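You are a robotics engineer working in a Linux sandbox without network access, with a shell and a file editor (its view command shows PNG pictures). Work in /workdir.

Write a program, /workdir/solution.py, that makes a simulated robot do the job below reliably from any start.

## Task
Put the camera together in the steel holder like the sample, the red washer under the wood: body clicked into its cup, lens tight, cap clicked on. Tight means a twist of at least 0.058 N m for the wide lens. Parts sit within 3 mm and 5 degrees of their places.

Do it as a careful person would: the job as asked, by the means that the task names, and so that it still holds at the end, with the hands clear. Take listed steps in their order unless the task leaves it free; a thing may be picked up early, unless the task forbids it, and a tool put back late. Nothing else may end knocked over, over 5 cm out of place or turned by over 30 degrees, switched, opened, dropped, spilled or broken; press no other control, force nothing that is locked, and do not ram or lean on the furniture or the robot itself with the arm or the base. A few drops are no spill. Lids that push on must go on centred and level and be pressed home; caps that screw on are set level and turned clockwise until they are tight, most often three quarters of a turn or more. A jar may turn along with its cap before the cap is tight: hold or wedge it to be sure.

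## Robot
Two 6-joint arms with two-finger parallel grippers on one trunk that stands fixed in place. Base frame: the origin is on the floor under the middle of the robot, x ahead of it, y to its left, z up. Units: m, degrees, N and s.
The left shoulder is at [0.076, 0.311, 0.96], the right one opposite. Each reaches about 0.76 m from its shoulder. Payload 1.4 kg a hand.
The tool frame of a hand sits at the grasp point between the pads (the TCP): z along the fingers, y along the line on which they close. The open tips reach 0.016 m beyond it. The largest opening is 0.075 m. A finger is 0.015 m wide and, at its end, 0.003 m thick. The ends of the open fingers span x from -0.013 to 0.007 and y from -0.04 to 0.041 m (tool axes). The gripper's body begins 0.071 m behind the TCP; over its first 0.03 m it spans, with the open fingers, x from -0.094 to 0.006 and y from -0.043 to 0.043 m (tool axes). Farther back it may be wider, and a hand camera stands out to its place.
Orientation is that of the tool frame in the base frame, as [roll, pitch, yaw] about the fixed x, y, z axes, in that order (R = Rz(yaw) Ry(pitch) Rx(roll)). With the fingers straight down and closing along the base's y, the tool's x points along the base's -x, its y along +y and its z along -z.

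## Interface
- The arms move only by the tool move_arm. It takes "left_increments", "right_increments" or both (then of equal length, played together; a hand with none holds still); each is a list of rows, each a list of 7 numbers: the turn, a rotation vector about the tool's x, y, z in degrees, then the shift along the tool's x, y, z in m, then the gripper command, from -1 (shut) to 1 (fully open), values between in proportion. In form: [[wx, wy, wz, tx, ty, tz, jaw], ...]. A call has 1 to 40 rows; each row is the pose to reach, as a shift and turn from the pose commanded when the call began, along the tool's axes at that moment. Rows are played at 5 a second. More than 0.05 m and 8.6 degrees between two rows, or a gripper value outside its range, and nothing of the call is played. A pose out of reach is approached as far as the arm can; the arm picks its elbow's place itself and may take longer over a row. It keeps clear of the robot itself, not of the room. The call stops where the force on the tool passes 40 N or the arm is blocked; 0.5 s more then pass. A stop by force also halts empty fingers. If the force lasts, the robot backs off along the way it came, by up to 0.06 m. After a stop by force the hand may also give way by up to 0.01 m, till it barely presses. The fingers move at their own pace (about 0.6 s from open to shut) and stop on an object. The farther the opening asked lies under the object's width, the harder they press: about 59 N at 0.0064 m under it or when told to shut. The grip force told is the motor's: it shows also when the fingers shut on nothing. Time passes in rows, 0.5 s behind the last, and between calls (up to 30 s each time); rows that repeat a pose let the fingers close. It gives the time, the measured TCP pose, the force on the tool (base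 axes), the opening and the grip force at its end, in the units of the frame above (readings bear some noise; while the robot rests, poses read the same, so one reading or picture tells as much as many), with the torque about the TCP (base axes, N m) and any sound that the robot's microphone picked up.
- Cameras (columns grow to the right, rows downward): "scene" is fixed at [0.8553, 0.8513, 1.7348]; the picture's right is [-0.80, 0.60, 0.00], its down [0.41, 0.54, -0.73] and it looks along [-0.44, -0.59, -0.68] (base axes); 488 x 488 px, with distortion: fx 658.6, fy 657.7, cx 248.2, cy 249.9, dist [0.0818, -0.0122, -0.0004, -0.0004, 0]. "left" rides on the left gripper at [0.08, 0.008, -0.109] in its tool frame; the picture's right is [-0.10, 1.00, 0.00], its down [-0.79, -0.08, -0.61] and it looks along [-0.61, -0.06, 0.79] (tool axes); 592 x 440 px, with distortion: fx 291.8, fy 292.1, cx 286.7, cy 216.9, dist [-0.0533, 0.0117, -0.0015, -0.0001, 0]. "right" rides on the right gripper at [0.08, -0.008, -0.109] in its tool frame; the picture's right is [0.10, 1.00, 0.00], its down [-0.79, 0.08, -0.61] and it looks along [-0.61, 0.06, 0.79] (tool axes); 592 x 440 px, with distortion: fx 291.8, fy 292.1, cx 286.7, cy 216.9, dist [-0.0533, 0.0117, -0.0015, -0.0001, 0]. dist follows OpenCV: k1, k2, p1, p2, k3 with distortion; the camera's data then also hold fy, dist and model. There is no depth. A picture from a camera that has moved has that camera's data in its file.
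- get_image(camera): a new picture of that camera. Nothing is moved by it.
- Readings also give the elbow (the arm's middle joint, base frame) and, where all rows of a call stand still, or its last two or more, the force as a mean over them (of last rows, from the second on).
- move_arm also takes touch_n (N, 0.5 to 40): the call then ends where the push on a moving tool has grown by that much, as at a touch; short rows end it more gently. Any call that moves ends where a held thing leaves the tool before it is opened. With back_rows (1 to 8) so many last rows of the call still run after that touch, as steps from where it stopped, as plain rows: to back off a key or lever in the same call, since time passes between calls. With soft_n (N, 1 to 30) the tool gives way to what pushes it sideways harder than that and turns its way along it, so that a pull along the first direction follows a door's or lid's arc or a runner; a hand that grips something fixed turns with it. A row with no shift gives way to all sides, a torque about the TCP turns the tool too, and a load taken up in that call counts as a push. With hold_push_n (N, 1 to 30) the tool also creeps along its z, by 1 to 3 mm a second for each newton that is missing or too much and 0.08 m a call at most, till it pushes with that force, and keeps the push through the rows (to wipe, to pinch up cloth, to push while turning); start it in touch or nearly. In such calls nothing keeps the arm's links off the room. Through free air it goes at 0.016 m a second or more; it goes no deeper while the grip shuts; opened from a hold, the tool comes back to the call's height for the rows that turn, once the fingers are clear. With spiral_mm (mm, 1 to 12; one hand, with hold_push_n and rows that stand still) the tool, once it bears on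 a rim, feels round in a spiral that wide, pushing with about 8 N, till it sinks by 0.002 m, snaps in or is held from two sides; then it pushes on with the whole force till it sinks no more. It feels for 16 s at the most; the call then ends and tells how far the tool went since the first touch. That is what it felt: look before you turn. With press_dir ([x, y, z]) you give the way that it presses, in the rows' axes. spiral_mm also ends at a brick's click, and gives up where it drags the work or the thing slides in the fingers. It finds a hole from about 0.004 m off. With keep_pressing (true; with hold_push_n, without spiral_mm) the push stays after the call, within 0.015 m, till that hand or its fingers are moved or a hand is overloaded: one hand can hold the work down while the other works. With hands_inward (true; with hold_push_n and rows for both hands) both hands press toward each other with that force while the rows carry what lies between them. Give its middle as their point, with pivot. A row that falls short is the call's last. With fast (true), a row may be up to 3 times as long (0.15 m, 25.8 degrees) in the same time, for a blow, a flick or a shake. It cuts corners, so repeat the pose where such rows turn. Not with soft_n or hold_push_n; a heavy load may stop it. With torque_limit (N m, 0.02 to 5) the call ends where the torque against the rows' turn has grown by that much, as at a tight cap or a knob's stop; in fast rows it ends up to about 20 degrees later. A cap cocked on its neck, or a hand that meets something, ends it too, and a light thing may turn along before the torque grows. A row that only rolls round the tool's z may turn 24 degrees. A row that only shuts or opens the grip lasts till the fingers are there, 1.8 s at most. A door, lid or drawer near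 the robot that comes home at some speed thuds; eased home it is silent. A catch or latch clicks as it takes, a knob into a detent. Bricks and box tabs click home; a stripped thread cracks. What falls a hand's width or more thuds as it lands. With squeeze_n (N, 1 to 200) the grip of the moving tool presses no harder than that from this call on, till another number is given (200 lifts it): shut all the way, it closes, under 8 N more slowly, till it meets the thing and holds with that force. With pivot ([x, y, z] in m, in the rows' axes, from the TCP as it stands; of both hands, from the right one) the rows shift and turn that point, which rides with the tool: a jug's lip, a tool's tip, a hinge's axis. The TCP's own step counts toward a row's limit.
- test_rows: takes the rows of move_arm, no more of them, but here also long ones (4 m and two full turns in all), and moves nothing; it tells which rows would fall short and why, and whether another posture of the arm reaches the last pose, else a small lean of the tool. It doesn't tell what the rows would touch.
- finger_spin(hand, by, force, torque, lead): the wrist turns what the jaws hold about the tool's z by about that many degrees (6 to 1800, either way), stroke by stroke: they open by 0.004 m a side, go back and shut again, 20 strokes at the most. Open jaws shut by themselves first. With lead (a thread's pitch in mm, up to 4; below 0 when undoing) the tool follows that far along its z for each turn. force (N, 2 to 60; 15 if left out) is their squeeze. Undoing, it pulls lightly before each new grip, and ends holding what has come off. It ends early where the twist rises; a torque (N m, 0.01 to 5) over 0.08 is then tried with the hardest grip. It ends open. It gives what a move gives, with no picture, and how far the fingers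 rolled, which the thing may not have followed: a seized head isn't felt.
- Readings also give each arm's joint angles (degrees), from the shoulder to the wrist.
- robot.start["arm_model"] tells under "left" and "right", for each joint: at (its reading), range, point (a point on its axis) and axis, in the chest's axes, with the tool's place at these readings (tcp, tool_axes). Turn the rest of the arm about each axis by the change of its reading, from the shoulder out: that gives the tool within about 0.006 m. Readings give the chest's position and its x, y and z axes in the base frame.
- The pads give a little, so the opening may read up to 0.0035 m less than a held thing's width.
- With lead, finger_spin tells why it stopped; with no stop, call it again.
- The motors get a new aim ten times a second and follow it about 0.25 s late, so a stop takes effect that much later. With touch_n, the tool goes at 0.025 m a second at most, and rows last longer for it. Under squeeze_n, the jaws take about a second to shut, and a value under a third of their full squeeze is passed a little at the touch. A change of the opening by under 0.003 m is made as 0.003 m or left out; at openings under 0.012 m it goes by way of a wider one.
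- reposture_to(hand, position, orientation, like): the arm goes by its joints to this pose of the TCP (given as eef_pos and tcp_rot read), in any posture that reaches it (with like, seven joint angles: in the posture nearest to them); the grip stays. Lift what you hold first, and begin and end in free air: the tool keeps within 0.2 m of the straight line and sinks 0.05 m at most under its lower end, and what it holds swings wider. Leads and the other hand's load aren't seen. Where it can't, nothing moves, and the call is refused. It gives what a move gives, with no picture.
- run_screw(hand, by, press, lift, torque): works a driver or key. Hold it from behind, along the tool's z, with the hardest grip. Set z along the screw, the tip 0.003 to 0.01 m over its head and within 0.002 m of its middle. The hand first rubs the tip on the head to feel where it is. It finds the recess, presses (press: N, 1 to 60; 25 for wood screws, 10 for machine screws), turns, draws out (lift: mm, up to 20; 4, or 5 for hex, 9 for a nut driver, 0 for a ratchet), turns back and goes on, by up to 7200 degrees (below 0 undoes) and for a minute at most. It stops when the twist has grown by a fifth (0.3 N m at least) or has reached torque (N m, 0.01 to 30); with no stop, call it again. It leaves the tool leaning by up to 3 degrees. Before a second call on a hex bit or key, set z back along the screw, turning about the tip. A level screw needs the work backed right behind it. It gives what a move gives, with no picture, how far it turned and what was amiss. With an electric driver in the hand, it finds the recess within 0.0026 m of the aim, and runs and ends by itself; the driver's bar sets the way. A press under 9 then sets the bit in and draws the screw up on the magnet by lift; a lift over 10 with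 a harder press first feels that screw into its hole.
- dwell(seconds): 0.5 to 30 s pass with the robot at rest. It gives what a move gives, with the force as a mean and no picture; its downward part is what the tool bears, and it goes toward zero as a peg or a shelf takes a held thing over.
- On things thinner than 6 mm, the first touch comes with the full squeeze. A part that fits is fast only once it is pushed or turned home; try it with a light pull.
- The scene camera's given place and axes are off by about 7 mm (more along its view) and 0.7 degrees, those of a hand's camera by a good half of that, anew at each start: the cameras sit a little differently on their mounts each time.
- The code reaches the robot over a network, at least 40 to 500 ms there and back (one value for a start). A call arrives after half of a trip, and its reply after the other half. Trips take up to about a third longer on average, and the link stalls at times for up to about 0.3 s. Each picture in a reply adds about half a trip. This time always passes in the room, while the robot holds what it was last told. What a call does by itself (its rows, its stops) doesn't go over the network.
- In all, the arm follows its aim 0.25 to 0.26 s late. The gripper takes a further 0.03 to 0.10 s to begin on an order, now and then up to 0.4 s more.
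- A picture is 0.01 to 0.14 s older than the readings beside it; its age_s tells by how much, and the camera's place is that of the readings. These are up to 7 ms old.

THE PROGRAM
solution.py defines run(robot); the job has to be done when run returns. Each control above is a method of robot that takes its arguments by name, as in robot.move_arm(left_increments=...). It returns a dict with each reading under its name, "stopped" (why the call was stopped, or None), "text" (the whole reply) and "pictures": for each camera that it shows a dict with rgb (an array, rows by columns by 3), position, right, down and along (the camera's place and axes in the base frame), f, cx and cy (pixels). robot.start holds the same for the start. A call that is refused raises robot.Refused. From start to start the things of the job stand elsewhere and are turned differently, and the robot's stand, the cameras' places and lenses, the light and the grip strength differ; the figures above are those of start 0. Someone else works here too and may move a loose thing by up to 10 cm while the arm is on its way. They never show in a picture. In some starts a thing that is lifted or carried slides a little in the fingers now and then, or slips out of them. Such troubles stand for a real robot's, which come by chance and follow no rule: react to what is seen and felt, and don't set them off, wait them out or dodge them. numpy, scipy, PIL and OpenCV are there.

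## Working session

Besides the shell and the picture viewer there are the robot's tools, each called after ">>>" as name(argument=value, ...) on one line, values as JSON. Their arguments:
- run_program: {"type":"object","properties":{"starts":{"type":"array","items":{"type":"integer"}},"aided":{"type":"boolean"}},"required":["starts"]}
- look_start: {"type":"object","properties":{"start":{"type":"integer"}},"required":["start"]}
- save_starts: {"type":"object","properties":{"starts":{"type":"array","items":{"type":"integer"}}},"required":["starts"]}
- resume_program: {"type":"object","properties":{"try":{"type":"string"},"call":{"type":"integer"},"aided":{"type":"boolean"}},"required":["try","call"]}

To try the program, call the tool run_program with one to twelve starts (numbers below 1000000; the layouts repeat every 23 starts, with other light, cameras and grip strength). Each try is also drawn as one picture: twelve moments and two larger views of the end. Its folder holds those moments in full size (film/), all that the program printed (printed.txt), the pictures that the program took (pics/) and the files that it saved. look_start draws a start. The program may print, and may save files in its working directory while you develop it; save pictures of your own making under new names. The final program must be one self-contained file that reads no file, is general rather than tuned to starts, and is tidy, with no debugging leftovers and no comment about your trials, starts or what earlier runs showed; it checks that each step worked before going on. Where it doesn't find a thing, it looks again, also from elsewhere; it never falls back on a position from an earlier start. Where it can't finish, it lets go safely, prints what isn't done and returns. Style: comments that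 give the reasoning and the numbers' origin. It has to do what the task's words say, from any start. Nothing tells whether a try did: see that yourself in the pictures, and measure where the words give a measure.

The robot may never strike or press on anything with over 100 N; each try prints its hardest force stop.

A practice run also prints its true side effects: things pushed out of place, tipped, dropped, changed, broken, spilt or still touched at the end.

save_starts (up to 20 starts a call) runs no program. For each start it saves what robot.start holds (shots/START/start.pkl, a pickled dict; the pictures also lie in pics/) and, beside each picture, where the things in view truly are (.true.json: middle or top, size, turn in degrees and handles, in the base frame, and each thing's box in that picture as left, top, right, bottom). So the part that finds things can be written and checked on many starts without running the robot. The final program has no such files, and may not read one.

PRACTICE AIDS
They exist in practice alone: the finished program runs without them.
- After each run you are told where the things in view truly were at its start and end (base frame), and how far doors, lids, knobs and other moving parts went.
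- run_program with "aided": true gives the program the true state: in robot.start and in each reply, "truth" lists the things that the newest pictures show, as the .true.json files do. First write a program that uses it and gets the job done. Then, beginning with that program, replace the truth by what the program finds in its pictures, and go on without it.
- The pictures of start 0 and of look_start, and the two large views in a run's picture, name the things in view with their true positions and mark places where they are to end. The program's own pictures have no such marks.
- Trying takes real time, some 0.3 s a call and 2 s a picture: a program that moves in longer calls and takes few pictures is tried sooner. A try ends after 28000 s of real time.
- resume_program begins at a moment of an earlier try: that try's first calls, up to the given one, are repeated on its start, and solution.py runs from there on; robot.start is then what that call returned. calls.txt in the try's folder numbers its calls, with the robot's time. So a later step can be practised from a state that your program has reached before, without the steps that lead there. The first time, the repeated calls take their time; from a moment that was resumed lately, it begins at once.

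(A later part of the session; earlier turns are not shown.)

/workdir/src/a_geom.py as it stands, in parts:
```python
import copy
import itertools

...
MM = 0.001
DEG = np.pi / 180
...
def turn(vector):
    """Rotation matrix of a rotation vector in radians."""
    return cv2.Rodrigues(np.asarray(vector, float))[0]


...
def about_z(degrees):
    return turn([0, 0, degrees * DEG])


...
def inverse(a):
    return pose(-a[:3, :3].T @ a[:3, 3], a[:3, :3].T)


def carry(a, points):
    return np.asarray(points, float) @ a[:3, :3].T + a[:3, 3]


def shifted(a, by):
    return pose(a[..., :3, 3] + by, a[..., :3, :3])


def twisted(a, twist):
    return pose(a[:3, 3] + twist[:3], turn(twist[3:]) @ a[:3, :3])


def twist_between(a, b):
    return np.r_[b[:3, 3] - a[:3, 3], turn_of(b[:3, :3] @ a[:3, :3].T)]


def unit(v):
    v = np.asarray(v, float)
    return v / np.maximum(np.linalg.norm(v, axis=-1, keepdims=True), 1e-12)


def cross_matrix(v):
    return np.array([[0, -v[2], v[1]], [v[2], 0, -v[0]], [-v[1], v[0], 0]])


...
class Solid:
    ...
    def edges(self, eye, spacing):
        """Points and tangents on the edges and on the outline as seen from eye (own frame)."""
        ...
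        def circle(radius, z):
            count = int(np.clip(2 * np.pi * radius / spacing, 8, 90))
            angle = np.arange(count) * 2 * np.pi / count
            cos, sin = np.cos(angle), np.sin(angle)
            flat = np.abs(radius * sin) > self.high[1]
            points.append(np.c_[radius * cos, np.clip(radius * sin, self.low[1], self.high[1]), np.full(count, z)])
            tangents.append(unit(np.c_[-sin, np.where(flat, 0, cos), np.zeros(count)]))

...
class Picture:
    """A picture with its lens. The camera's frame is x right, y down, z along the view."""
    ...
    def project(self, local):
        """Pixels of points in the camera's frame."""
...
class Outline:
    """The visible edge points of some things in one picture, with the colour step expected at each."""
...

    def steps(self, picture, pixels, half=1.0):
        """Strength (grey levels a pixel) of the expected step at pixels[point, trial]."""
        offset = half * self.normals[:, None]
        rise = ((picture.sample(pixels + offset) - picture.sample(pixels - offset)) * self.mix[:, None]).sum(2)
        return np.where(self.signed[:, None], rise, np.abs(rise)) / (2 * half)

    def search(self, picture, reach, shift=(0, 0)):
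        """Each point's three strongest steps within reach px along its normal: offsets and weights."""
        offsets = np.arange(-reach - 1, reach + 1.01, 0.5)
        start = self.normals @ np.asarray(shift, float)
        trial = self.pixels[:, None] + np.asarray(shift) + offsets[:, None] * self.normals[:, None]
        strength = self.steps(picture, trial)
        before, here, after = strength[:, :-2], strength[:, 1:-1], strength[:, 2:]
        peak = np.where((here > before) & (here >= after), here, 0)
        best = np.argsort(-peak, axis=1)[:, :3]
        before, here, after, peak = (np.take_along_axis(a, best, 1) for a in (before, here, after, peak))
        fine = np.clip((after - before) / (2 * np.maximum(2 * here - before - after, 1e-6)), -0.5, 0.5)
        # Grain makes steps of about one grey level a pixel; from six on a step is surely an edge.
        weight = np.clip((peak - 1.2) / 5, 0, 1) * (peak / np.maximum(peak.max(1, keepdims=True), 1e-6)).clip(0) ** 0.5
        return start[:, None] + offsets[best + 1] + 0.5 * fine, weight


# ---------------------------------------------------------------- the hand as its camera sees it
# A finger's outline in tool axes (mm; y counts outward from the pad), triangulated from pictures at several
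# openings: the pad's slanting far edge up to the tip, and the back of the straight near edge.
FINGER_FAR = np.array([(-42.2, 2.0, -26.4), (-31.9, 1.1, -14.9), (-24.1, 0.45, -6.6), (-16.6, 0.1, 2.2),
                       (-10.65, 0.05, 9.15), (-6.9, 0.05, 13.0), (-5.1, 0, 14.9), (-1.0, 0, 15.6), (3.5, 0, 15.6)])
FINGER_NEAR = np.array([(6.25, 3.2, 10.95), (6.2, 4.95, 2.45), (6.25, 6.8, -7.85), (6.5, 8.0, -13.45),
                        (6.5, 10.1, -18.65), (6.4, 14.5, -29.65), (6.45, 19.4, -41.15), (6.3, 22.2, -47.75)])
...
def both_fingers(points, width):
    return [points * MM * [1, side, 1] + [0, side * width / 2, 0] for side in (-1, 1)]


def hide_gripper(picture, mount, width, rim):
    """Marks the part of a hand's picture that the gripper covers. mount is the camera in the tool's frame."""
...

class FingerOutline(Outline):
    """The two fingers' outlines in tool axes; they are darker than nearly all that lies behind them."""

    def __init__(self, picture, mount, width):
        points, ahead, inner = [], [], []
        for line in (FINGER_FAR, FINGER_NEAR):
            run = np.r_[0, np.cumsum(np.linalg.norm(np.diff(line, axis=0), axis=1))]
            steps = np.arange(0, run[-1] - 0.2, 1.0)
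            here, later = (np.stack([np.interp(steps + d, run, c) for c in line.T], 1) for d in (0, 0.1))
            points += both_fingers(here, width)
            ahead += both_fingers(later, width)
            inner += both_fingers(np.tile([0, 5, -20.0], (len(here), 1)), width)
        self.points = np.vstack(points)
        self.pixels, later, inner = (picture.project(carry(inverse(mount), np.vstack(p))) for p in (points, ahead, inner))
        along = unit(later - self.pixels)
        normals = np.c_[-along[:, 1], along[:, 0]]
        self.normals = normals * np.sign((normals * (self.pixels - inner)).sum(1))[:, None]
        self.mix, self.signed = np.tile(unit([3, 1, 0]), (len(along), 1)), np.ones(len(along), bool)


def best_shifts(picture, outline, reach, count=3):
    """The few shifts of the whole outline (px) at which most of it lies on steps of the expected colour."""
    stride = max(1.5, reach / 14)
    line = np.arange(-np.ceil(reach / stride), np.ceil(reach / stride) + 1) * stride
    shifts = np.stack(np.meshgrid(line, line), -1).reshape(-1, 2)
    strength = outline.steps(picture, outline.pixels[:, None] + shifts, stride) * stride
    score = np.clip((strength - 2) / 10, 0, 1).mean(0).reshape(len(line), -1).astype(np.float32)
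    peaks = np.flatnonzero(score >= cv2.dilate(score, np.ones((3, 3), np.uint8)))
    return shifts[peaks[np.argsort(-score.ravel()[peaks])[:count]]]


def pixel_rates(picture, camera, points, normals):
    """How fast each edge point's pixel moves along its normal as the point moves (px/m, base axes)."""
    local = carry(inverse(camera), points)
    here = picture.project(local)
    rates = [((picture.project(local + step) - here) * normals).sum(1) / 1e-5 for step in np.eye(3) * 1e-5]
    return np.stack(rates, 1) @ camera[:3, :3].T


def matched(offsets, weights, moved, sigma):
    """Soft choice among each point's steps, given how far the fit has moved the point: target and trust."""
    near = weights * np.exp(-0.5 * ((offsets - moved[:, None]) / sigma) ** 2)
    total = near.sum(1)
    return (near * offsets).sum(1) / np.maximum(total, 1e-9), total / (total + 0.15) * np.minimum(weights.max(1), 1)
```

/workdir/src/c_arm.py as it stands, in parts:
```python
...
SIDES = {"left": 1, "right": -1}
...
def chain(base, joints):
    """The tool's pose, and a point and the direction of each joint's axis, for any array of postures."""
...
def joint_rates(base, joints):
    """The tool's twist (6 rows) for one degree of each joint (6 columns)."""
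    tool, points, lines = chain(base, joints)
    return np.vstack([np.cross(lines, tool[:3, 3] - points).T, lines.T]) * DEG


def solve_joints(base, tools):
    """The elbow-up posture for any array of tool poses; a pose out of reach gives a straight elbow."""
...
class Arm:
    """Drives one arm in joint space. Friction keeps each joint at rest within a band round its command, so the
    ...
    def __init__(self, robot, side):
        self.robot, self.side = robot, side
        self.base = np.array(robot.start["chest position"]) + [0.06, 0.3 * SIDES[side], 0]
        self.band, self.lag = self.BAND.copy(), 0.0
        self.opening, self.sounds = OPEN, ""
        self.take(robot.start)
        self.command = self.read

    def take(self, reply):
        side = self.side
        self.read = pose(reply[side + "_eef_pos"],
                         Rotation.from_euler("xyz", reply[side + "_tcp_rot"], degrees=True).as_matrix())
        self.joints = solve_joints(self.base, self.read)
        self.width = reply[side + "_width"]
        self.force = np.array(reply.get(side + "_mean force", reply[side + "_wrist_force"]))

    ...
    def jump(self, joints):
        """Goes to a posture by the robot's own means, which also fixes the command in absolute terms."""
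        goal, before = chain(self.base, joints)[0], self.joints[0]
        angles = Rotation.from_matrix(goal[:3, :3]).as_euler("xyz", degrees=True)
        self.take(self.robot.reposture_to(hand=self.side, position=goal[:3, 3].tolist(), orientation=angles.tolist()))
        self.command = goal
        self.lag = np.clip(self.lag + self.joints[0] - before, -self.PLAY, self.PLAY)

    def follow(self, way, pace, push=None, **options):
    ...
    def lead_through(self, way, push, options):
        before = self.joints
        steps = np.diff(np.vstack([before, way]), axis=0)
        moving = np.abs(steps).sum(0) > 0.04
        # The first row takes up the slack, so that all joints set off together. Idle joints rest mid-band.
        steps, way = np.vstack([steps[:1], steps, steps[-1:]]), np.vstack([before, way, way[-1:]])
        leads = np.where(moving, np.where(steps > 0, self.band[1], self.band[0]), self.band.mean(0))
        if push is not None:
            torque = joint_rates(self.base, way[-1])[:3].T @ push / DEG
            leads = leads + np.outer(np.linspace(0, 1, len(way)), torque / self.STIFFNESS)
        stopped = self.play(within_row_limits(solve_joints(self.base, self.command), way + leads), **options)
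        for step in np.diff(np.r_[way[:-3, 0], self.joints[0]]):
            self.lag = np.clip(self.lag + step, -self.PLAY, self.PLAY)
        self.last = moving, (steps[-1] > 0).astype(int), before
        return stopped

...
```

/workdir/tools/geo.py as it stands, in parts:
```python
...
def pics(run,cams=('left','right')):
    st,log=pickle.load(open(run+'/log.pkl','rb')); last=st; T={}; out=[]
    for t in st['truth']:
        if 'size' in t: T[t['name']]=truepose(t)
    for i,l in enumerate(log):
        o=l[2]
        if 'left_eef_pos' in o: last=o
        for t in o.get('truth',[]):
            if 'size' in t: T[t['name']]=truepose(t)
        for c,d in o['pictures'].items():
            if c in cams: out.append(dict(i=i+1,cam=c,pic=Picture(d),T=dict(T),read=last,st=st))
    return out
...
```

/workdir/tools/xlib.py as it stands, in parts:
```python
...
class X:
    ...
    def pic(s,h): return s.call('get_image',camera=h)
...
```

```bash
cd /workdir; python3 - <<'E'
s=open('/workdir/src/c_arm.py').read()
s=s.replace('''        self.band, self.lag = self.BAND.copy(), 0.0
''','''        self.band, self.lag, self.joints = self.BAND.copy(), 0.0, None
''')
s=s.replace('''        self.joints = solve_joints(self.base, self.read)
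''','''        before, self.joints = self.joints, solve_joints(self.base, self.read)
        if before is not None:
            self.lag = np.clip(self.lag + self.joints[0] - before[0], -self.PLAY, self.PLAY)
''')
s=s.replace('''        goal, before = chain(self.base, joints)[0], self.joints[0]
''','''        goal = chain(self.base, joints)[0]
''')
s=s.replace('''        self.command = goal
        self.lag = np.clip(self.lag + self.joints[0] - before, -self.PLAY, self.PLAY)
''','''        self.command = goal
''')
s=s.replace('''        for step in np.diff(np.r_[way[:-3, 0], self.joints[0]]):
            self.lag = np.clip(self.lag + step, -self.PLAY, self.PLAY)
''','')
open('/workdir/src/c_arm.py','w').write(s)

s=open('/workdir/src/a_geom.py').read()
a=s.index('class FingerOutline'); b=s.index('def pixel_rates')
s=s[:a]+'''class FingerOutline(Outline):
    """The outlines of a hand's two fingers, which are darker than nearly all that lies behind them."""

    def __init__(self, picture, camera, side, tool, width):
        points, ahead, inner = [], [], []
        for line in (FINGER_FAR, FINGER_NEAR):
            run = np.r_[0, np.cumsum(np.linalg.norm(np.diff(line, axis=0), axis=1))]
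            steps = np.arange(0, run[-1] - 0.2, 1.0)
            here, later = (np.stack([np.interp(steps + d, run, c) for c in line.T], 1) for d in (0, 0.1))
            points += both_fingers(here, width)
            ahead += both_fingers(later, width)
            inner += both_fingers(np.tile([0, 5, -20.0], (len(here), 1)), width)
        self.points = carry(tool, np.vstack(points))
        self.owner = np.full(len(self.points), side)
        self.pixels, later, inner = (picture.project(carry(inverse(camera) @ tool, np.vstack(p)))
                                     for p in (points, ahead, inner))
        along = unit(later - self.pixels)
        normals = np.c_[-along[:, 1], along[:, 0]]
        self.normals = normals * np.sign((normals * (self.pixels - inner)).sum(1))[:, None]
        self.mix, self.signed = np.tile(unit([3, 1, 0]), (len(along), 1)), np.ones(len(along), bool)


def pixel_rates(picture, camera, points):
    """How fast each point's pixel moves as the point moves: [point, pixel axis, base axis] in px/m."""
    local = carry(inverse(camera), points)
    here = picture.project(local)
    return np.stack([picture.project(local + step * 1e-5) - here for step in camera[:3, :3]], 2) / 1e-5


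def likely_twists(picture, outline, rates, spread, count):
    """Draws twists from their prior (covariance spread) and keeps the few distinct ones that lay most of the
    outline on steps of the expected colour. rates turns a twist into pixel shifts. Also gives the px searched by."""
    size = np.sqrt(np.einsum("nim,mk,nik->n", rates, spread, rates).mean())
    if size < 2:
        return np.zeros((1, len(spread))), 2.0
    stride = np.clip(size / 4, 2, 6)
    some = outline.thinned(250)
    rates = rates[some.kept]
    root, random = np.linalg.cholesky(spread), np.random.default_rng(0)
    draws = 1.2 * random.standard_normal((1500, len(spread)))
    for scatter in (1.0 * stride / size, 0.6 * stride / size, 0):
        shifts = np.einsum("nim,km->nki", rates, draws @ root.T, optimize=True)
        strength = some.steps(picture, some.pixels[:, None] + shifts, stride) * stride
        score = np.clip((strength - 2) / 10, 0, 1).mean(0) - 0.002 * (draws ** 2).sum(1)
        best = []
        while len(best) < (8 if scatter else count) and score.max() > -np.inf:
            best.append(np.argmax(score))
            score[np.sqrt(((shifts - shifts[:, best[-1:]]) ** 2).sum(2).mean(0)) < 1.5 * stride] = -np.inf
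        draws = draws[best]
        if scatter:
            draws = np.vstack([draws, np.repeat(draws, 80, 0) + scatter * random.standard_normal((80 * len(draws), len(spread)))])
    return draws @ root.T, stride


'''+s[s.index('def matched'):]
s=s.replace('''    def steps(self, picture, pixels, half=1.0):''','''    def thinned(self, count):
        out = copy.copy(self)
        out.kept = np.unique(np.linspace(0, len(self.pixels) - 1, count).astype(int))
        out.pixels, out.normals, out.mix, out.signed = (a[out.kept] for a in (self.pixels, self.normals, self.mix, self.signed))
        return out

    def steps(self, picture, pixels, half=1.0):''')
s=s.replace('''    def search(self, picture, reach, shift=(0, 0)):''','''    def search(self, picture, reach):''')
s=s.replace('''        start = self.normals @ np.asarray(shift, float)
        trial = self.pixels[:, None] + np.asarray(shift) + offsets[:, None] * self.normals[:, None]
        strength = self.steps(picture, trial)
''','''        strength = self.steps(picture, self.pixels[:, None] + offsets[:, None] * self.normals[:, None])
''')
s=s.replace("return start[:, None] + offsets[best + 1]","return offsets[best + 1]")
import shutil; shutil.copy('/workdir/src/a_geom.py','/workdir/tools/a_geom_old.py')
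open('/workdir/src/a_geom.py','w').write(s)
E
cat > src/d_world.py <<'E'


# ---------------------------------------------------------------- where everything is

def spread_of(shift, turn_degrees):
    """Covariance of a twist from its standard deviations in mm and degrees (one for all axes, or three)."""
    return np.diag(np.r_[np.ones(3) * shift * MM, np.ones(3) * turn_degrees * DEG] ** 2)


def about_point(rates, offset):
    """The same twists, taken about a point at offset from their origin."""
    return np.vstack([rates[:3] - cross_matrix(offset) @ rates[3:], rates[3:]])


class World:
    """One Kalman filter over the arms' errors, the cameras' mounts and the poses of all things. Each camera or
    thing hangs on a parent (None for the room), so that a part follows the hand or the holder that bears it."""

    # An arm's errors: six joint offsets and six passing joint errors (degrees), the wrist's droop when the hand
    # is level (degrees), a factor on the base joint's play, and a shift of the whole arm (m).
    ARM_MEAN = np.r_[0, -0.6, 0.3, 1.2, 0, 0, np.zeros(6), 0.8, 1, 0, 0, -2 * MM]
    PASSING = np.array([0.08, 0.1, 0.12, 0.2, 0.2, 0.2])
    ARM_SPREAD = np.r_[0.5, 0.8, 1.0, 2.7, 1.8, 2.0, PASSING, 0.3, 0.4, np.full(3, 4 * MM)]
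    # What one picture can't be trusted below, however many edge points agree: the shapes aren't exact.
    FLOOR = spread_of(0.15, 0.15)

    def __init__(self, robot, arms):
        self.robot, self.arms = robot, arms
        self.slot, size = {}, 0
        for name in [*arms, "scene", *(side + " camera" for side in arms), *SHAPES]:
            length = len(self.ARM_MEAN) if name in arms else 6
            self.slot[name], size = slice(size, size + length), size + length
        self.cov = np.zeros((size, size))
        self.state, self.parent, self.known_joints = {}, {}, {}
        for side, arm in arms.items():
            # The joint offsets leave the TCP about true in the rest posture, which ties the shift to them.
            tie = np.eye(len(self.ARM_MEAN))
            tie[-3:, :6] = -joint_rates(arm.base, [0, 5, 95, 80, 0, 0])[:3]
            self.state[side] = tie @ self.ARM_MEAN
            self.cov[self.slot[side], self.slot[side]] = tie * self.ARM_SPREAD ** 2 @ tie.T
            self.known_joints[side] = arm.joints
            mount = inverse(arm.read) @ Picture(robot.start["pictures"][side]).read
            self.put(side + " camera", side, mount, spread_of(4.5, 0.3), local=True)
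        self.put("scene", None, Picture(robot.start["pictures"]["scene"]).read, spread_of(8, 0.7))

    def put(self, name, parent, where, spread, local=False):
        """Starts a thing afresh at a pose; spread is its covariance on the parent, in the parent's axes."""
        self.state[name] = where if local else inverse(self.pose(parent)) @ where
        self.parent[name] = parent
        self.cov[self.slot[name]] = self.cov[:, self.slot[name]] = 0
        self.doubt(name, spread)

    def doubt(self, name, spread):
        self.cov[self.slot[name], self.slot[name]] += spread

    def forget(self, name):
        self.state.pop(name, None)

    def things(self):
        return [name for name in SHAPES if name in self.state]

    def scene(self, without=()):
        poses = {name: self.pose(name) for name in self.things() if name not in without}
        return [(name, solid, where @ solid.frame) for name, where in poses.items() for solid in SHAPES[name]]

    def joint_errors(self, side, joints):
        """The matrix that turns an arm's errors into true less read joint angles."""
        mix = np.hstack([np.eye(6), np.eye(6), np.zeros((6, 5))])
        mix[3, 12] = -np.sin((joints[1:4].sum() - 180) * DEG) * np.cos(joints[4] * DEG)
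        mix[0, 13] = -self.arms[side].lag
        return mix

    def tool(self, side, joints):
        """Where the tool truly is at these joint readings."""
        errors = self.state[side]
        return chain(self.arms[side].base + errors[-3:], joints + self.joint_errors(side, joints) @ errors)[0]

    def postures(self, side, tools):
        """The joint readings at which the tool truly has these poses."""
        errors = self.state[side]
        true = solve_joints(self.arms[side].base + errors[-3:], tools)
        joints = true - errors[:6] - errors[6:12]
        joints[..., 3] += errors[12] * np.sin((joints[..., 1:4].sum(-1) - 180) * DEG) * np.cos(joints[..., 4] * DEG)
        joints[..., 0] += errors[13] * self.arms[side].lag
        return joints

    def pose(self, name):
        if name is None:
            return np.eye(4)
        if name in self.arms:
            return self.tool(name, self.arms[name].joints)
        return self.pose(self.parent[name]) @ self.state[name]

    def rates(self, name):
        """The twist of a thing in the room for each of the filter's errors."""
        out = np.zeros((6, len(self.cov)))
        if name in self.arms:
            arm = self.arms[name]
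            mix = self.joint_errors(name, arm.joints)
            out[:, self.slot[name]] = joint_rates(arm.base, arm.joints + mix @ self.state[name]) @ mix
            out[:3, self.slot[name]][:, -3:] = np.eye(3)
        elif name is not None:
            axes = self.pose(self.parent[name])[:3, :3]
            out = about_point(self.rates(self.parent[name]), axes @ self.state[name][:3, 3])
            out[:, self.slot[name]] += np.kron(np.eye(2), axes)
        return out

    def relative_rates(self, name, other):
        return self.rates(name) - about_point(self.rates(other), self.pose(name)[:3, 3] - self.pose(other)[:3, 3])

    def corrected(self, state, errors):
        return {name: value + errors[self.slot[name]] if name in self.arms else twisted(value, errors[self.slot[name]])
                for name, value in state.items()}

    def catch_up(self, side):
        """The passing joint errors fade into new ones as the joints move, within some ten degrees."""
        moved = np.abs(self.arms[side].joints - self.known_joints[side])
        self.known_joints[side] = self.arms[side].joints
        kept = np.exp(-(moved + 0.3 * moved.max()) / 10)
        rows = np.arange(len(self.cov))[self.slot[side]][6:12]
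        self.state[side] = self.state[side] * np.r_[np.ones(6), kept, np.ones(5)]
        self.cov[rows] *= kept[:, None]
        self.cov[:, rows] *= kept
        self.cov[rows, rows] += (1 - kept ** 2) * self.PASSING ** 2

    def picture(self, camera, data=None):
        """A new picture of "scene", "left" or "right"; it may be fitted as long as that arm hasn't moved."""
        picture = Picture(data or self.robot.get_image(camera=camera)["pictures"][camera])
        picture.camera = camera + " camera" if camera in self.arms else camera
        if camera in self.arms:
            self.catch_up(camera)
            hide_gripper(picture, self.state[picture.camera], self.arms[camera].width, 3)
        return picture

    def outline(self, picture, names):
        camera = self.pose(picture.camera)
        if names[0] in self.arms:
            return FingerOutline(picture, camera, names[0], self.pose(names[0]), self.arms[names[0]].width)
        return Outline(picture, camera, self.scene(), names)

    def twist_rates(self, picture, outline, names):
        """Pixel shifts of the outline for the twists of the things against the camera: [point, axis, twist]."""
        rates = pixel_rates(picture, self.pose(picture.camera), outline.points)
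        out = np.zeros((len(rates), 2, 6 * len(names)))
        for i, name in enumerate(names):
            own = outline.owner == name
            lever = outline.points[own] - self.pose(name)[:3, 3]
            out[own, :, 6 * i:6 * i + 6] = np.concatenate([rates[own], np.cross(lever[:, None], rates[own])], 2)
        return out

    def trial(self, picture, names, tries=3):
        """The best fit of some things' outlines to a picture, not yet adopted; None if they are out of sight."""
        outline = self.outline(picture, names)
        if len(outline.points) < 12:
            return None
        link = np.vstack([self.relative_rates(name, picture.camera) for name in names])
        spread = link @ self.cov @ link.T + np.kron(np.eye(len(names)), self.FLOOR)
        prior = np.linalg.inv(spread)
        gain = self.cov @ link.T @ prior
        starts, stride = likely_twists(picture, outline, self.twist_rates(picture, outline, names), spread, tries)
        kept, best = self.state, None
        for twist in starts:
            for sigma in [s for s in (6.0, 4.0, 2.5) if s < 1.3 * stride] + [1.5, 0.9, 0.7]:
                drawn = link @ gain @ twist
                self.state = self.corrected(kept, gain @ twist)
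                outline = self.outline(picture, names)
                if len(outline.points) < 12:
                    break
                rates = np.einsum("ni,nim->nm", outline.normals, self.twist_rates(picture, outline, names))
                offsets, weights = outline.search(picture, int(2.5 * sigma + 1))
                for _ in range(3):
                    target, trust = matched(offsets, weights, rates @ (twist - drawn), sigma)
                    # Neighbouring points err alike, so each counts with twice its own scatter.
                    weighted = rates.T * trust / (2 * sigma) ** 2
                    twist = np.linalg.solve(prior + weighted @ rates, weighted @ (target + rates @ drawn))
            else:
                score = trust.sum() / (len(trust) + 10) - 0.002 * twist @ prior @ twist
                if best is None or score > best.score:
                    learnt = spread - np.linalg.inv(prior + weighted @ rates)
                    best = SimpleNamespace(
                        score=score, state=self.corrected(kept, gain @ twist), cov=self.cov - gain @ learnt @ gain.T,
                        points={name: (outline.owner == name).sum() for name in names}, outline=outline, trust=trust,
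                        support={name: trust[outline.owner == name].sum() / ((outline.owner == name).sum() + 3)
                                 for name in names})
        self.state = kept
        return best

    def adopt(self, fit):
        self.state, self.cov = fit.state, (fit.cov + fit.cov.T) / 2

    def fit(self, picture, names, least=0.3):
        """Fits things to a picture and adopts the result if enough of their outline lies on edges."""
        fit = self.trial(picture, names)
        if fit is None or fit.score < least:
            return None
        self.adopt(fit)
        return fit
E
sed -i 's/^import itertools$/import itertools\nfrom types import SimpleNamespace/' src/a_geom.py
cat > tools/core.py <<'E'
# offline access to the program's modules
import glob,pickle,json,time,sys
exec(compile(''.join(open(f).read() for f in sorted(glob.glob('/workdir/src/[a-y]_*.py'))),'src','exec'))
exec(open('/workdir/tools/dev.py').read())
np.set_printoptions(precision=2,suppress=True,linewidth=200)
E
cat > tools/dev.py <<'E'
TRUE_NAMES={'grooved cup':('cup',-18,0),'camera body':('body',-39.4,0),'red washer':('washer',-2,0),'door piece':('wood',-17.5,90),'brass plate':('plate',-2,0),
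 'wide lens':('lens',-8.3,0),'lens cap':('cap',-6,0),'camera holder':('holder',-37,90),'camera sample':('sample',-30,90),'white kit board':('board',-8,90)}
def true_poses(truth):
    out={}
    for t in truth or []:
        if 'size' in t and t['name'] in TRUE_NAMES:
            n,dz,yaw=TRUE_NAMES[t['name']]
            out[n]=pose(t['centre'],about_z(t['yaw'])@turn([t['tilt']*DEG,0,0]))@pose([0,0,dz*MM],about_z(yaw))
    return out
def draw(pic,outline=None,trust=None,out=None,sc=2):
    im=cv2.resize(np.ascontiguousarray((255*(pic.rgb[...,::-1]/255.)**.75).astype(np.uint8)),None,fx=sc,fy=sc,interpolation=cv2.INTER_CUBIC)
    if outline is not None:
        for i,p in enumerate(outline.pixels):
            u,v=((p+.5)*sc-.5).round().astype(int); cv2.circle(im,(u,v),1,(0,255,0) if trust is None or trust[i]>.4 else (0,0,255),-1)
    if out: cv2.imwrite(out,im)
    return im
E
cat > tools/t3.py <<'E'
exec(open('tools/core.py').read())
class R: pass
for k in map(int,sys.argv[1:]):
    st,log=pickle.load(open(f'runs/009_start{k}/log.pkl','rb'))
    r=R(); r.start=st
    arms={s:Arm(r,s) for s in SIDES}; w=World(r,arms)
    T=true_poses(st['truth'])
    for l in log: 
        for n,v in true_poses(l[2].get('truth')).items(): T.setdefault(n,v)
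    w.put('board',None,shifted(T['board'],[.01,-.012,0]),spread_of([15,15,1],[.1,.1,1.5]))
    for n,a in FIXTURES.items(): w.put(n,'board',pose([a[0]*MM,a[1]*MM,0]),spread_of([1,1,.1],[.05,.05,.5]),local=True)
    p=w.picture('scene',st['pictures']['scene']); t=time.time(); f=w.fit(p,['board','holder','sample']); print('scene',f and f.support,time.time()-t,twist_between(T['board'],w.pose('board'))*[1e3,1e3,1e3,57,57,57])
    for i,l in enumerate(log):
        o=l[2]
        if 'left_eef_pos' in o:
            for a in arms.values(): a.take(o)
        for c,d in o['pictures'].items():
            if c=='scene': continue
            t=time.time(); p=w.picture(c,d); f0=w.fit(p,[c]); p=w.picture(c,d)
            before=inverse(w.pose(c))@w.pose('holder')
            f=w.fit(p,['board','holder','sample'])
            after=inverse(w.pose(c))@w.pose('holder')
            e=carry(w.pose(c),carry(before,[0,0,0]))-w.pose('holder')[:3,3]
            print(i+1,c,'fing %.2f'%(f0.score if f0 else 0),f and {n:(int(f.points[n]),round(float(v),2)) for n,v in f.support.items()},'innov',e*1e3,'%.1fs'%(time.time()-t))
    for s in SIDES: print(s,w.state[s][[0,1,2,3,4,5,12,13]],w.state[s][-3:]*1e3,w.state[s+' camera'][:3,3]*1e3)
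    for n in ('board','holder','sample'): print(n,twist_between(T[n],w.pose(n))*[1e3,1e3,1e3,57,57,57], w.state[n][:3,3]*1e3)
E
python3 tools/t3.py 1
```

```text
scene {'board': np.float64(0.7248232307858901), 'holder': np.float64(0.6924913015185414), 'sample': np.float64(0.7295995647250254)} 0.2799036502838135 [10.8  -9.78 -0.08 -0.    0.02  0.07]
3 left fing 0.68 {'board': (241, 0.75), 'holder': (307, 0.76), 'sample': (196, 0.78)} innov [ 8.01 -7.47 -6.18] 0.5s
5 left fing 0.68 {'board': (242, 0.74), 'holder': (307, 0.77), 'sample': (196, 0.77)} innov [ 0.1   0.31 -0.35] 0.1s
7 left fing 0.76 {'board': (204, 0.48), 'holder': (266, 0.69), 'sample': (64, 0.76)} innov [ 1.58  4.73 -1.22] 0.2s
9 left fing 0.73 {'board': (234, 0.75), 'holder': (302, 0.66), 'sample': (120, 0.76)} innov [ 0.04  0.2  -0.42] 0.3s
11 left fing 0.77 {'board': (177, 0.47), 'holder': (230, 0.68), 'sample': (76, 0.71)} innov [-1.29  1.29 -2.21] 0.2s
13 left fing 0.77 {'board': (175, 0.6), 'holder': (366, 0.66), 'sample': (98, 0.72)} innov [0.45 1.17 0.51] 0.2s
15 left fing 0.77 {'board': (175, 0.62), 'holder': (394, 0.63), 'sample': (119, 0.73)} innov [-1.86  1.72 -3.28] 0.3s
17 left fing 0.73 {'board': (171, 0.56), 'holder': (353, 0.69), 'sample': (76, 0.76)} innov [-0.02  0.05 -0.67] 0.3s
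19 left fing 0.79 {'board': (203, 0.73), 'holder': (253, 0.67), 'sample': (144, 0.78)} innov [1.57 0.3  1.08] 0.3s
21 left fing 0.72 {'board': (103, 0.65), 'holder': (175, 0.55), 'sample': (197, 0.75)} innov [-1.81 -0.88  0.36] 0.3s
23 left fing 0.75 {'board': (260, 0.6), 'holder': (107, 0.72), 'sample': (108, 0.78)} innov [0.95 1.37 1.21] 0.2s
25 left fing 0.78 {'board': (127, 0.52), 'holder': (357, 0.65), 'sample': (94, 0.65)} innov [ 0.18 -0.41  0.4 ] 0.2s
27 left fing 0.74 {'board': (202, 0.49), 'holder': (271, 0.66), 'sample': (102, 0.8)} innov [1.05 0.42 2.13] 0.2s
29 left fing 0.75 {'board': (157, 0.67), 'holder': (359, 0.61), 'sample': (108, 0.75)} innov [-0.6  -3.03  1.5 ] 0.2s
34 right fing 0.74 {'board': (186, 0.65), 'holder': (353, 0.56), 'sample': (88, 0.62)} innov [ -3.98 -15.14 -15.72] 0.4s
36 right fing 0.72 {'board': (217, 0.74), 'holder': (464, 0.63), 'sample': (0, 0.0)} innov [-1.38  3.25  0.2 ] 0.3s
38 right fing 0.71 {'board': (218, 0.7), 'holder': (207, 0.52), 'sample': (245, 0.6)} innov [ 1.23 -1.12 -0.09] 0.3s
40 right fing 0.77 {'board': (240, 0.64), 'holder': (269, 0.6), 'sample': (269, 0.61)} innov [0.94 0.57 0.31] 0.3s
42 right fing 0.80 {'board': (123, 0.66), 'holder': (360, 0.63), 'sample': (253, 0.46)} innov [-0.45 -0.03 -0.78] 0.3s
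44 right fing 0.74 {'board': (159, 0.66), 'holder': (414, 0.65), 'sample': (221, 0.55)} innov [ 0.24  0.01 -0.89] 0.3s
46 right fing 0.81 {'board': (178, 0.66), 'holder': (317, 0.65), 'sample': (285, 0.58)} innov [0.94 0.59 0.71] 0.3s
48 right fing 0.78 {'board': (153, 0.8), 'holder': (254, 0.63), 'sample': (363, 0.63)} innov [ 0.58 -0.    1.05] 0.3s
50 right fing 0.68 {'board': (257, 0.7), 'holder': (318, 0.64), 'sample': (196, 0.7)} innov [ 0.35 -0.34 -0.36] 0.3s
52 right fing 0.78 {'board': (124, 0.72), 'holder': (382, 0.75), 'sample': (273, 0.69)} innov [-0.76 -0.41 -3.05] 0.3s
54 right fing 0.69 {'board': (241, 0.71), 'holder': (258, 0.62), 'sample': (219, 0.57)} innov [-0.13 -0.19 -0.37] 0.3s
56 right fing 0.72 {'board': (203, 0.74), 'holder': (261, 0.63), 'sample': (240, 0.6)} innov [0.15 1.47 1.26] 0.3s
58 right fing 0.72 {'board': (234, 0.69), 'holder': (374, 0.67), 'sample': (0, 0.0)} innov [-1.71 -0.82 -0.85] 0.2s
60 right fing 0.80 {'board': (228, 0.7), 'holder': (314, 0.67), 'sample': (231, 0.65)} innov [-0.55  0.18 -1.28] 0.3s
left [-0.07  0.38  0.24  1.3  -0.44 -0.1   0.66  0.88] [ 8.59  1.95 -0.23] [  79.81    4.98 -111.12]
right [ 0.38  0.33 -0.25  1.73 -3.84 -0.76  0.82  0.94] [ 4.69  6.92 -0.72] [  75.42   -7.99 -108.57]
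board [ 0.6  -1.41 -0.27  0.09  0.09 -0.49] [545.6  -41.41 757.73]
holder [ 0.36 -1.7  -0.68  0.13 -0.01 -0.52] [59.76  0.22 -0.31]
sample [-0.18 -1.89 -0.47  0.11  0.22 -0.6 ] [  48.85 -190.08    0.17]
```

```bash
cd /workdir; export OMP_NUM_THREADS=1; python3 tools/t3.py 2 3 4 5 6 > /tmp/o.txt; grep -E "^scene|None|^left|^right|^holder" /tmp/o.txt | cut -c1-200; python3 - <<'E'
import re,numpy as np
v=[[float(x) for x in re.search(r'innov \[(.*?)\]',l).group(1).split()] for l in open('/tmp/o.txt') if 'innov' in l]
v=np.array(v).reshape(-1,3); print(len(v),np.median(np.abs(v),0),np.percentile(np.linalg.norm(v,axis=1),[50,80,90]))
s=[float(x) for l in open('/tmp/o.txt') for x in re.findall(r"'holder': \(\d\d+, ([\d.]+)",l)]; print(np.sort(s)[:10])
E
```

```text
scene {'board': np.float64(0.7944749377252811), 'holder': np.float64(0.6189226668969299), 'sample': np.float64(0.7440549277230564)} 0.3548915386199951 [10.69 -2.87  0.14  0.02  0.01  0.36]
left [ 0.14 -0.01  0.02  1.83 -1.53 -1.24  0.72  0.75] [10.65  2.9  -1.68] [  78.53    6.71 -112.32]
right [ 0.22  0.01 -0.01  3.   -1.14  0.1   0.82  0.93] [11.39  1.39 -1.54] [  81.21   -7.27 -109.76]
holder [ 1.07 -0.28 -0.5  -0.04  0.04 -0.28] [59.89  0.05 -0.26]
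scene {'board': np.float64(0.7710329293349082), 'holder': np.float64(0.6624552717835909), 'sample': np.float64(0.7201541310933387)} 0.4153261184692383 [ 8.69 -7.77 -0.05 -0.01  0.    0.19]
left [ 0.22  0.17  0.41 -0.28  0.28  1.84  0.68  0.77] [ 2.22 -1.28  2.  ] [  81.95    6.04 -108.77]
right [-0.41  0.11 -0.06 -3.68 -0.2   1.29  0.79  0.71] [-16.13   2.27   2.63] [  80.8    -3.93 -110.25]
holder [ 0.39 -0.64 -0.62  0.    0.14 -0.03] [59.7   0.13 -0.14]
scene {'board': np.float64(0.6968441772352552), 'holder': np.float64(0.6529486553060273), 'sample': np.float64(0.5352386665938268)} 0.3223700523376465 [ 3.02 -3.39  0.08 -0.01 -0.01  0.21]
left [-0.28 -0.18 -1.23  2.36  1.44 -0.14  0.85  0.83] [ 4.82 -2.48 -9.23] [  78.83    4.63 -107.47]
right [ 0.28  1.09 -0.85  1.09 -1.3   1.76  1.01  0.87] [1.58 2.81 2.41] [  85.38   -9.93 -113.07]
holder [ 0.85  0.14 -0.39 -0.04 -0.09 -0.01] [59.96  0.09 -0.27]
scene {'board': np.float64(0.7698384981305432), 'holder': np.float64(0.5958640784194738), 'sample': np.float64(0.7295181672072691)} 0.3619530200958252 [ 4.36 -1.89  0.11 -0.    0.   -0.41]
5 left fing 0.76 None innov [ 0. -0.  0.] 0.3s
left [-0.35  0.41 -1.04  5.84 -0.47 -0.94  0.54  1.18] [21.94  4.   -5.44] [  78.98    6.88 -111.67]
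right [-0.22  0.05 -0.09  1.47 -0.25 -1.99  0.66  0.8 ] [ 6.27 -1.21 -1.71] [  80.88  -12.71 -114.03]
holder [ 2.51 -1.86 -0.49  0.13 -0.1  -0.03] [59.97  0.12 -0.31]
scene {'board': np.float64(0.7047876060119613), 'holder': np.float64(0.6421856788129012), 'sample': np.float64(0.7258498236775527)} 0.31528711318969727 [-3.22 -0.5   0.22  0.01  0.   -0.33]
left [ 0.07 -0.12  0.37 -1.11  0.08  1.25  0.76  0.7 ] [-2.4   0.28  0.59] [  84.59    6.38 -107.34]
right [-0.48  0.18 -0.01  1.32  0.94 -3.65  0.74  0.9 ] [ 5.26 -2.93 -0.22] [  83.08   -9.33 -106.14]
holder [ 0.21 -0.34 -0.35  0.02 -0.03  0.09] [59.86  0.03 -0.34]
140 [0.775 0.585 0.795] [1.46271905 3.33129165 6.13696621]
[0.49 0.5  0.51 0.52 0.53 0.55 0.55 0.57 0.58 0.58]
```

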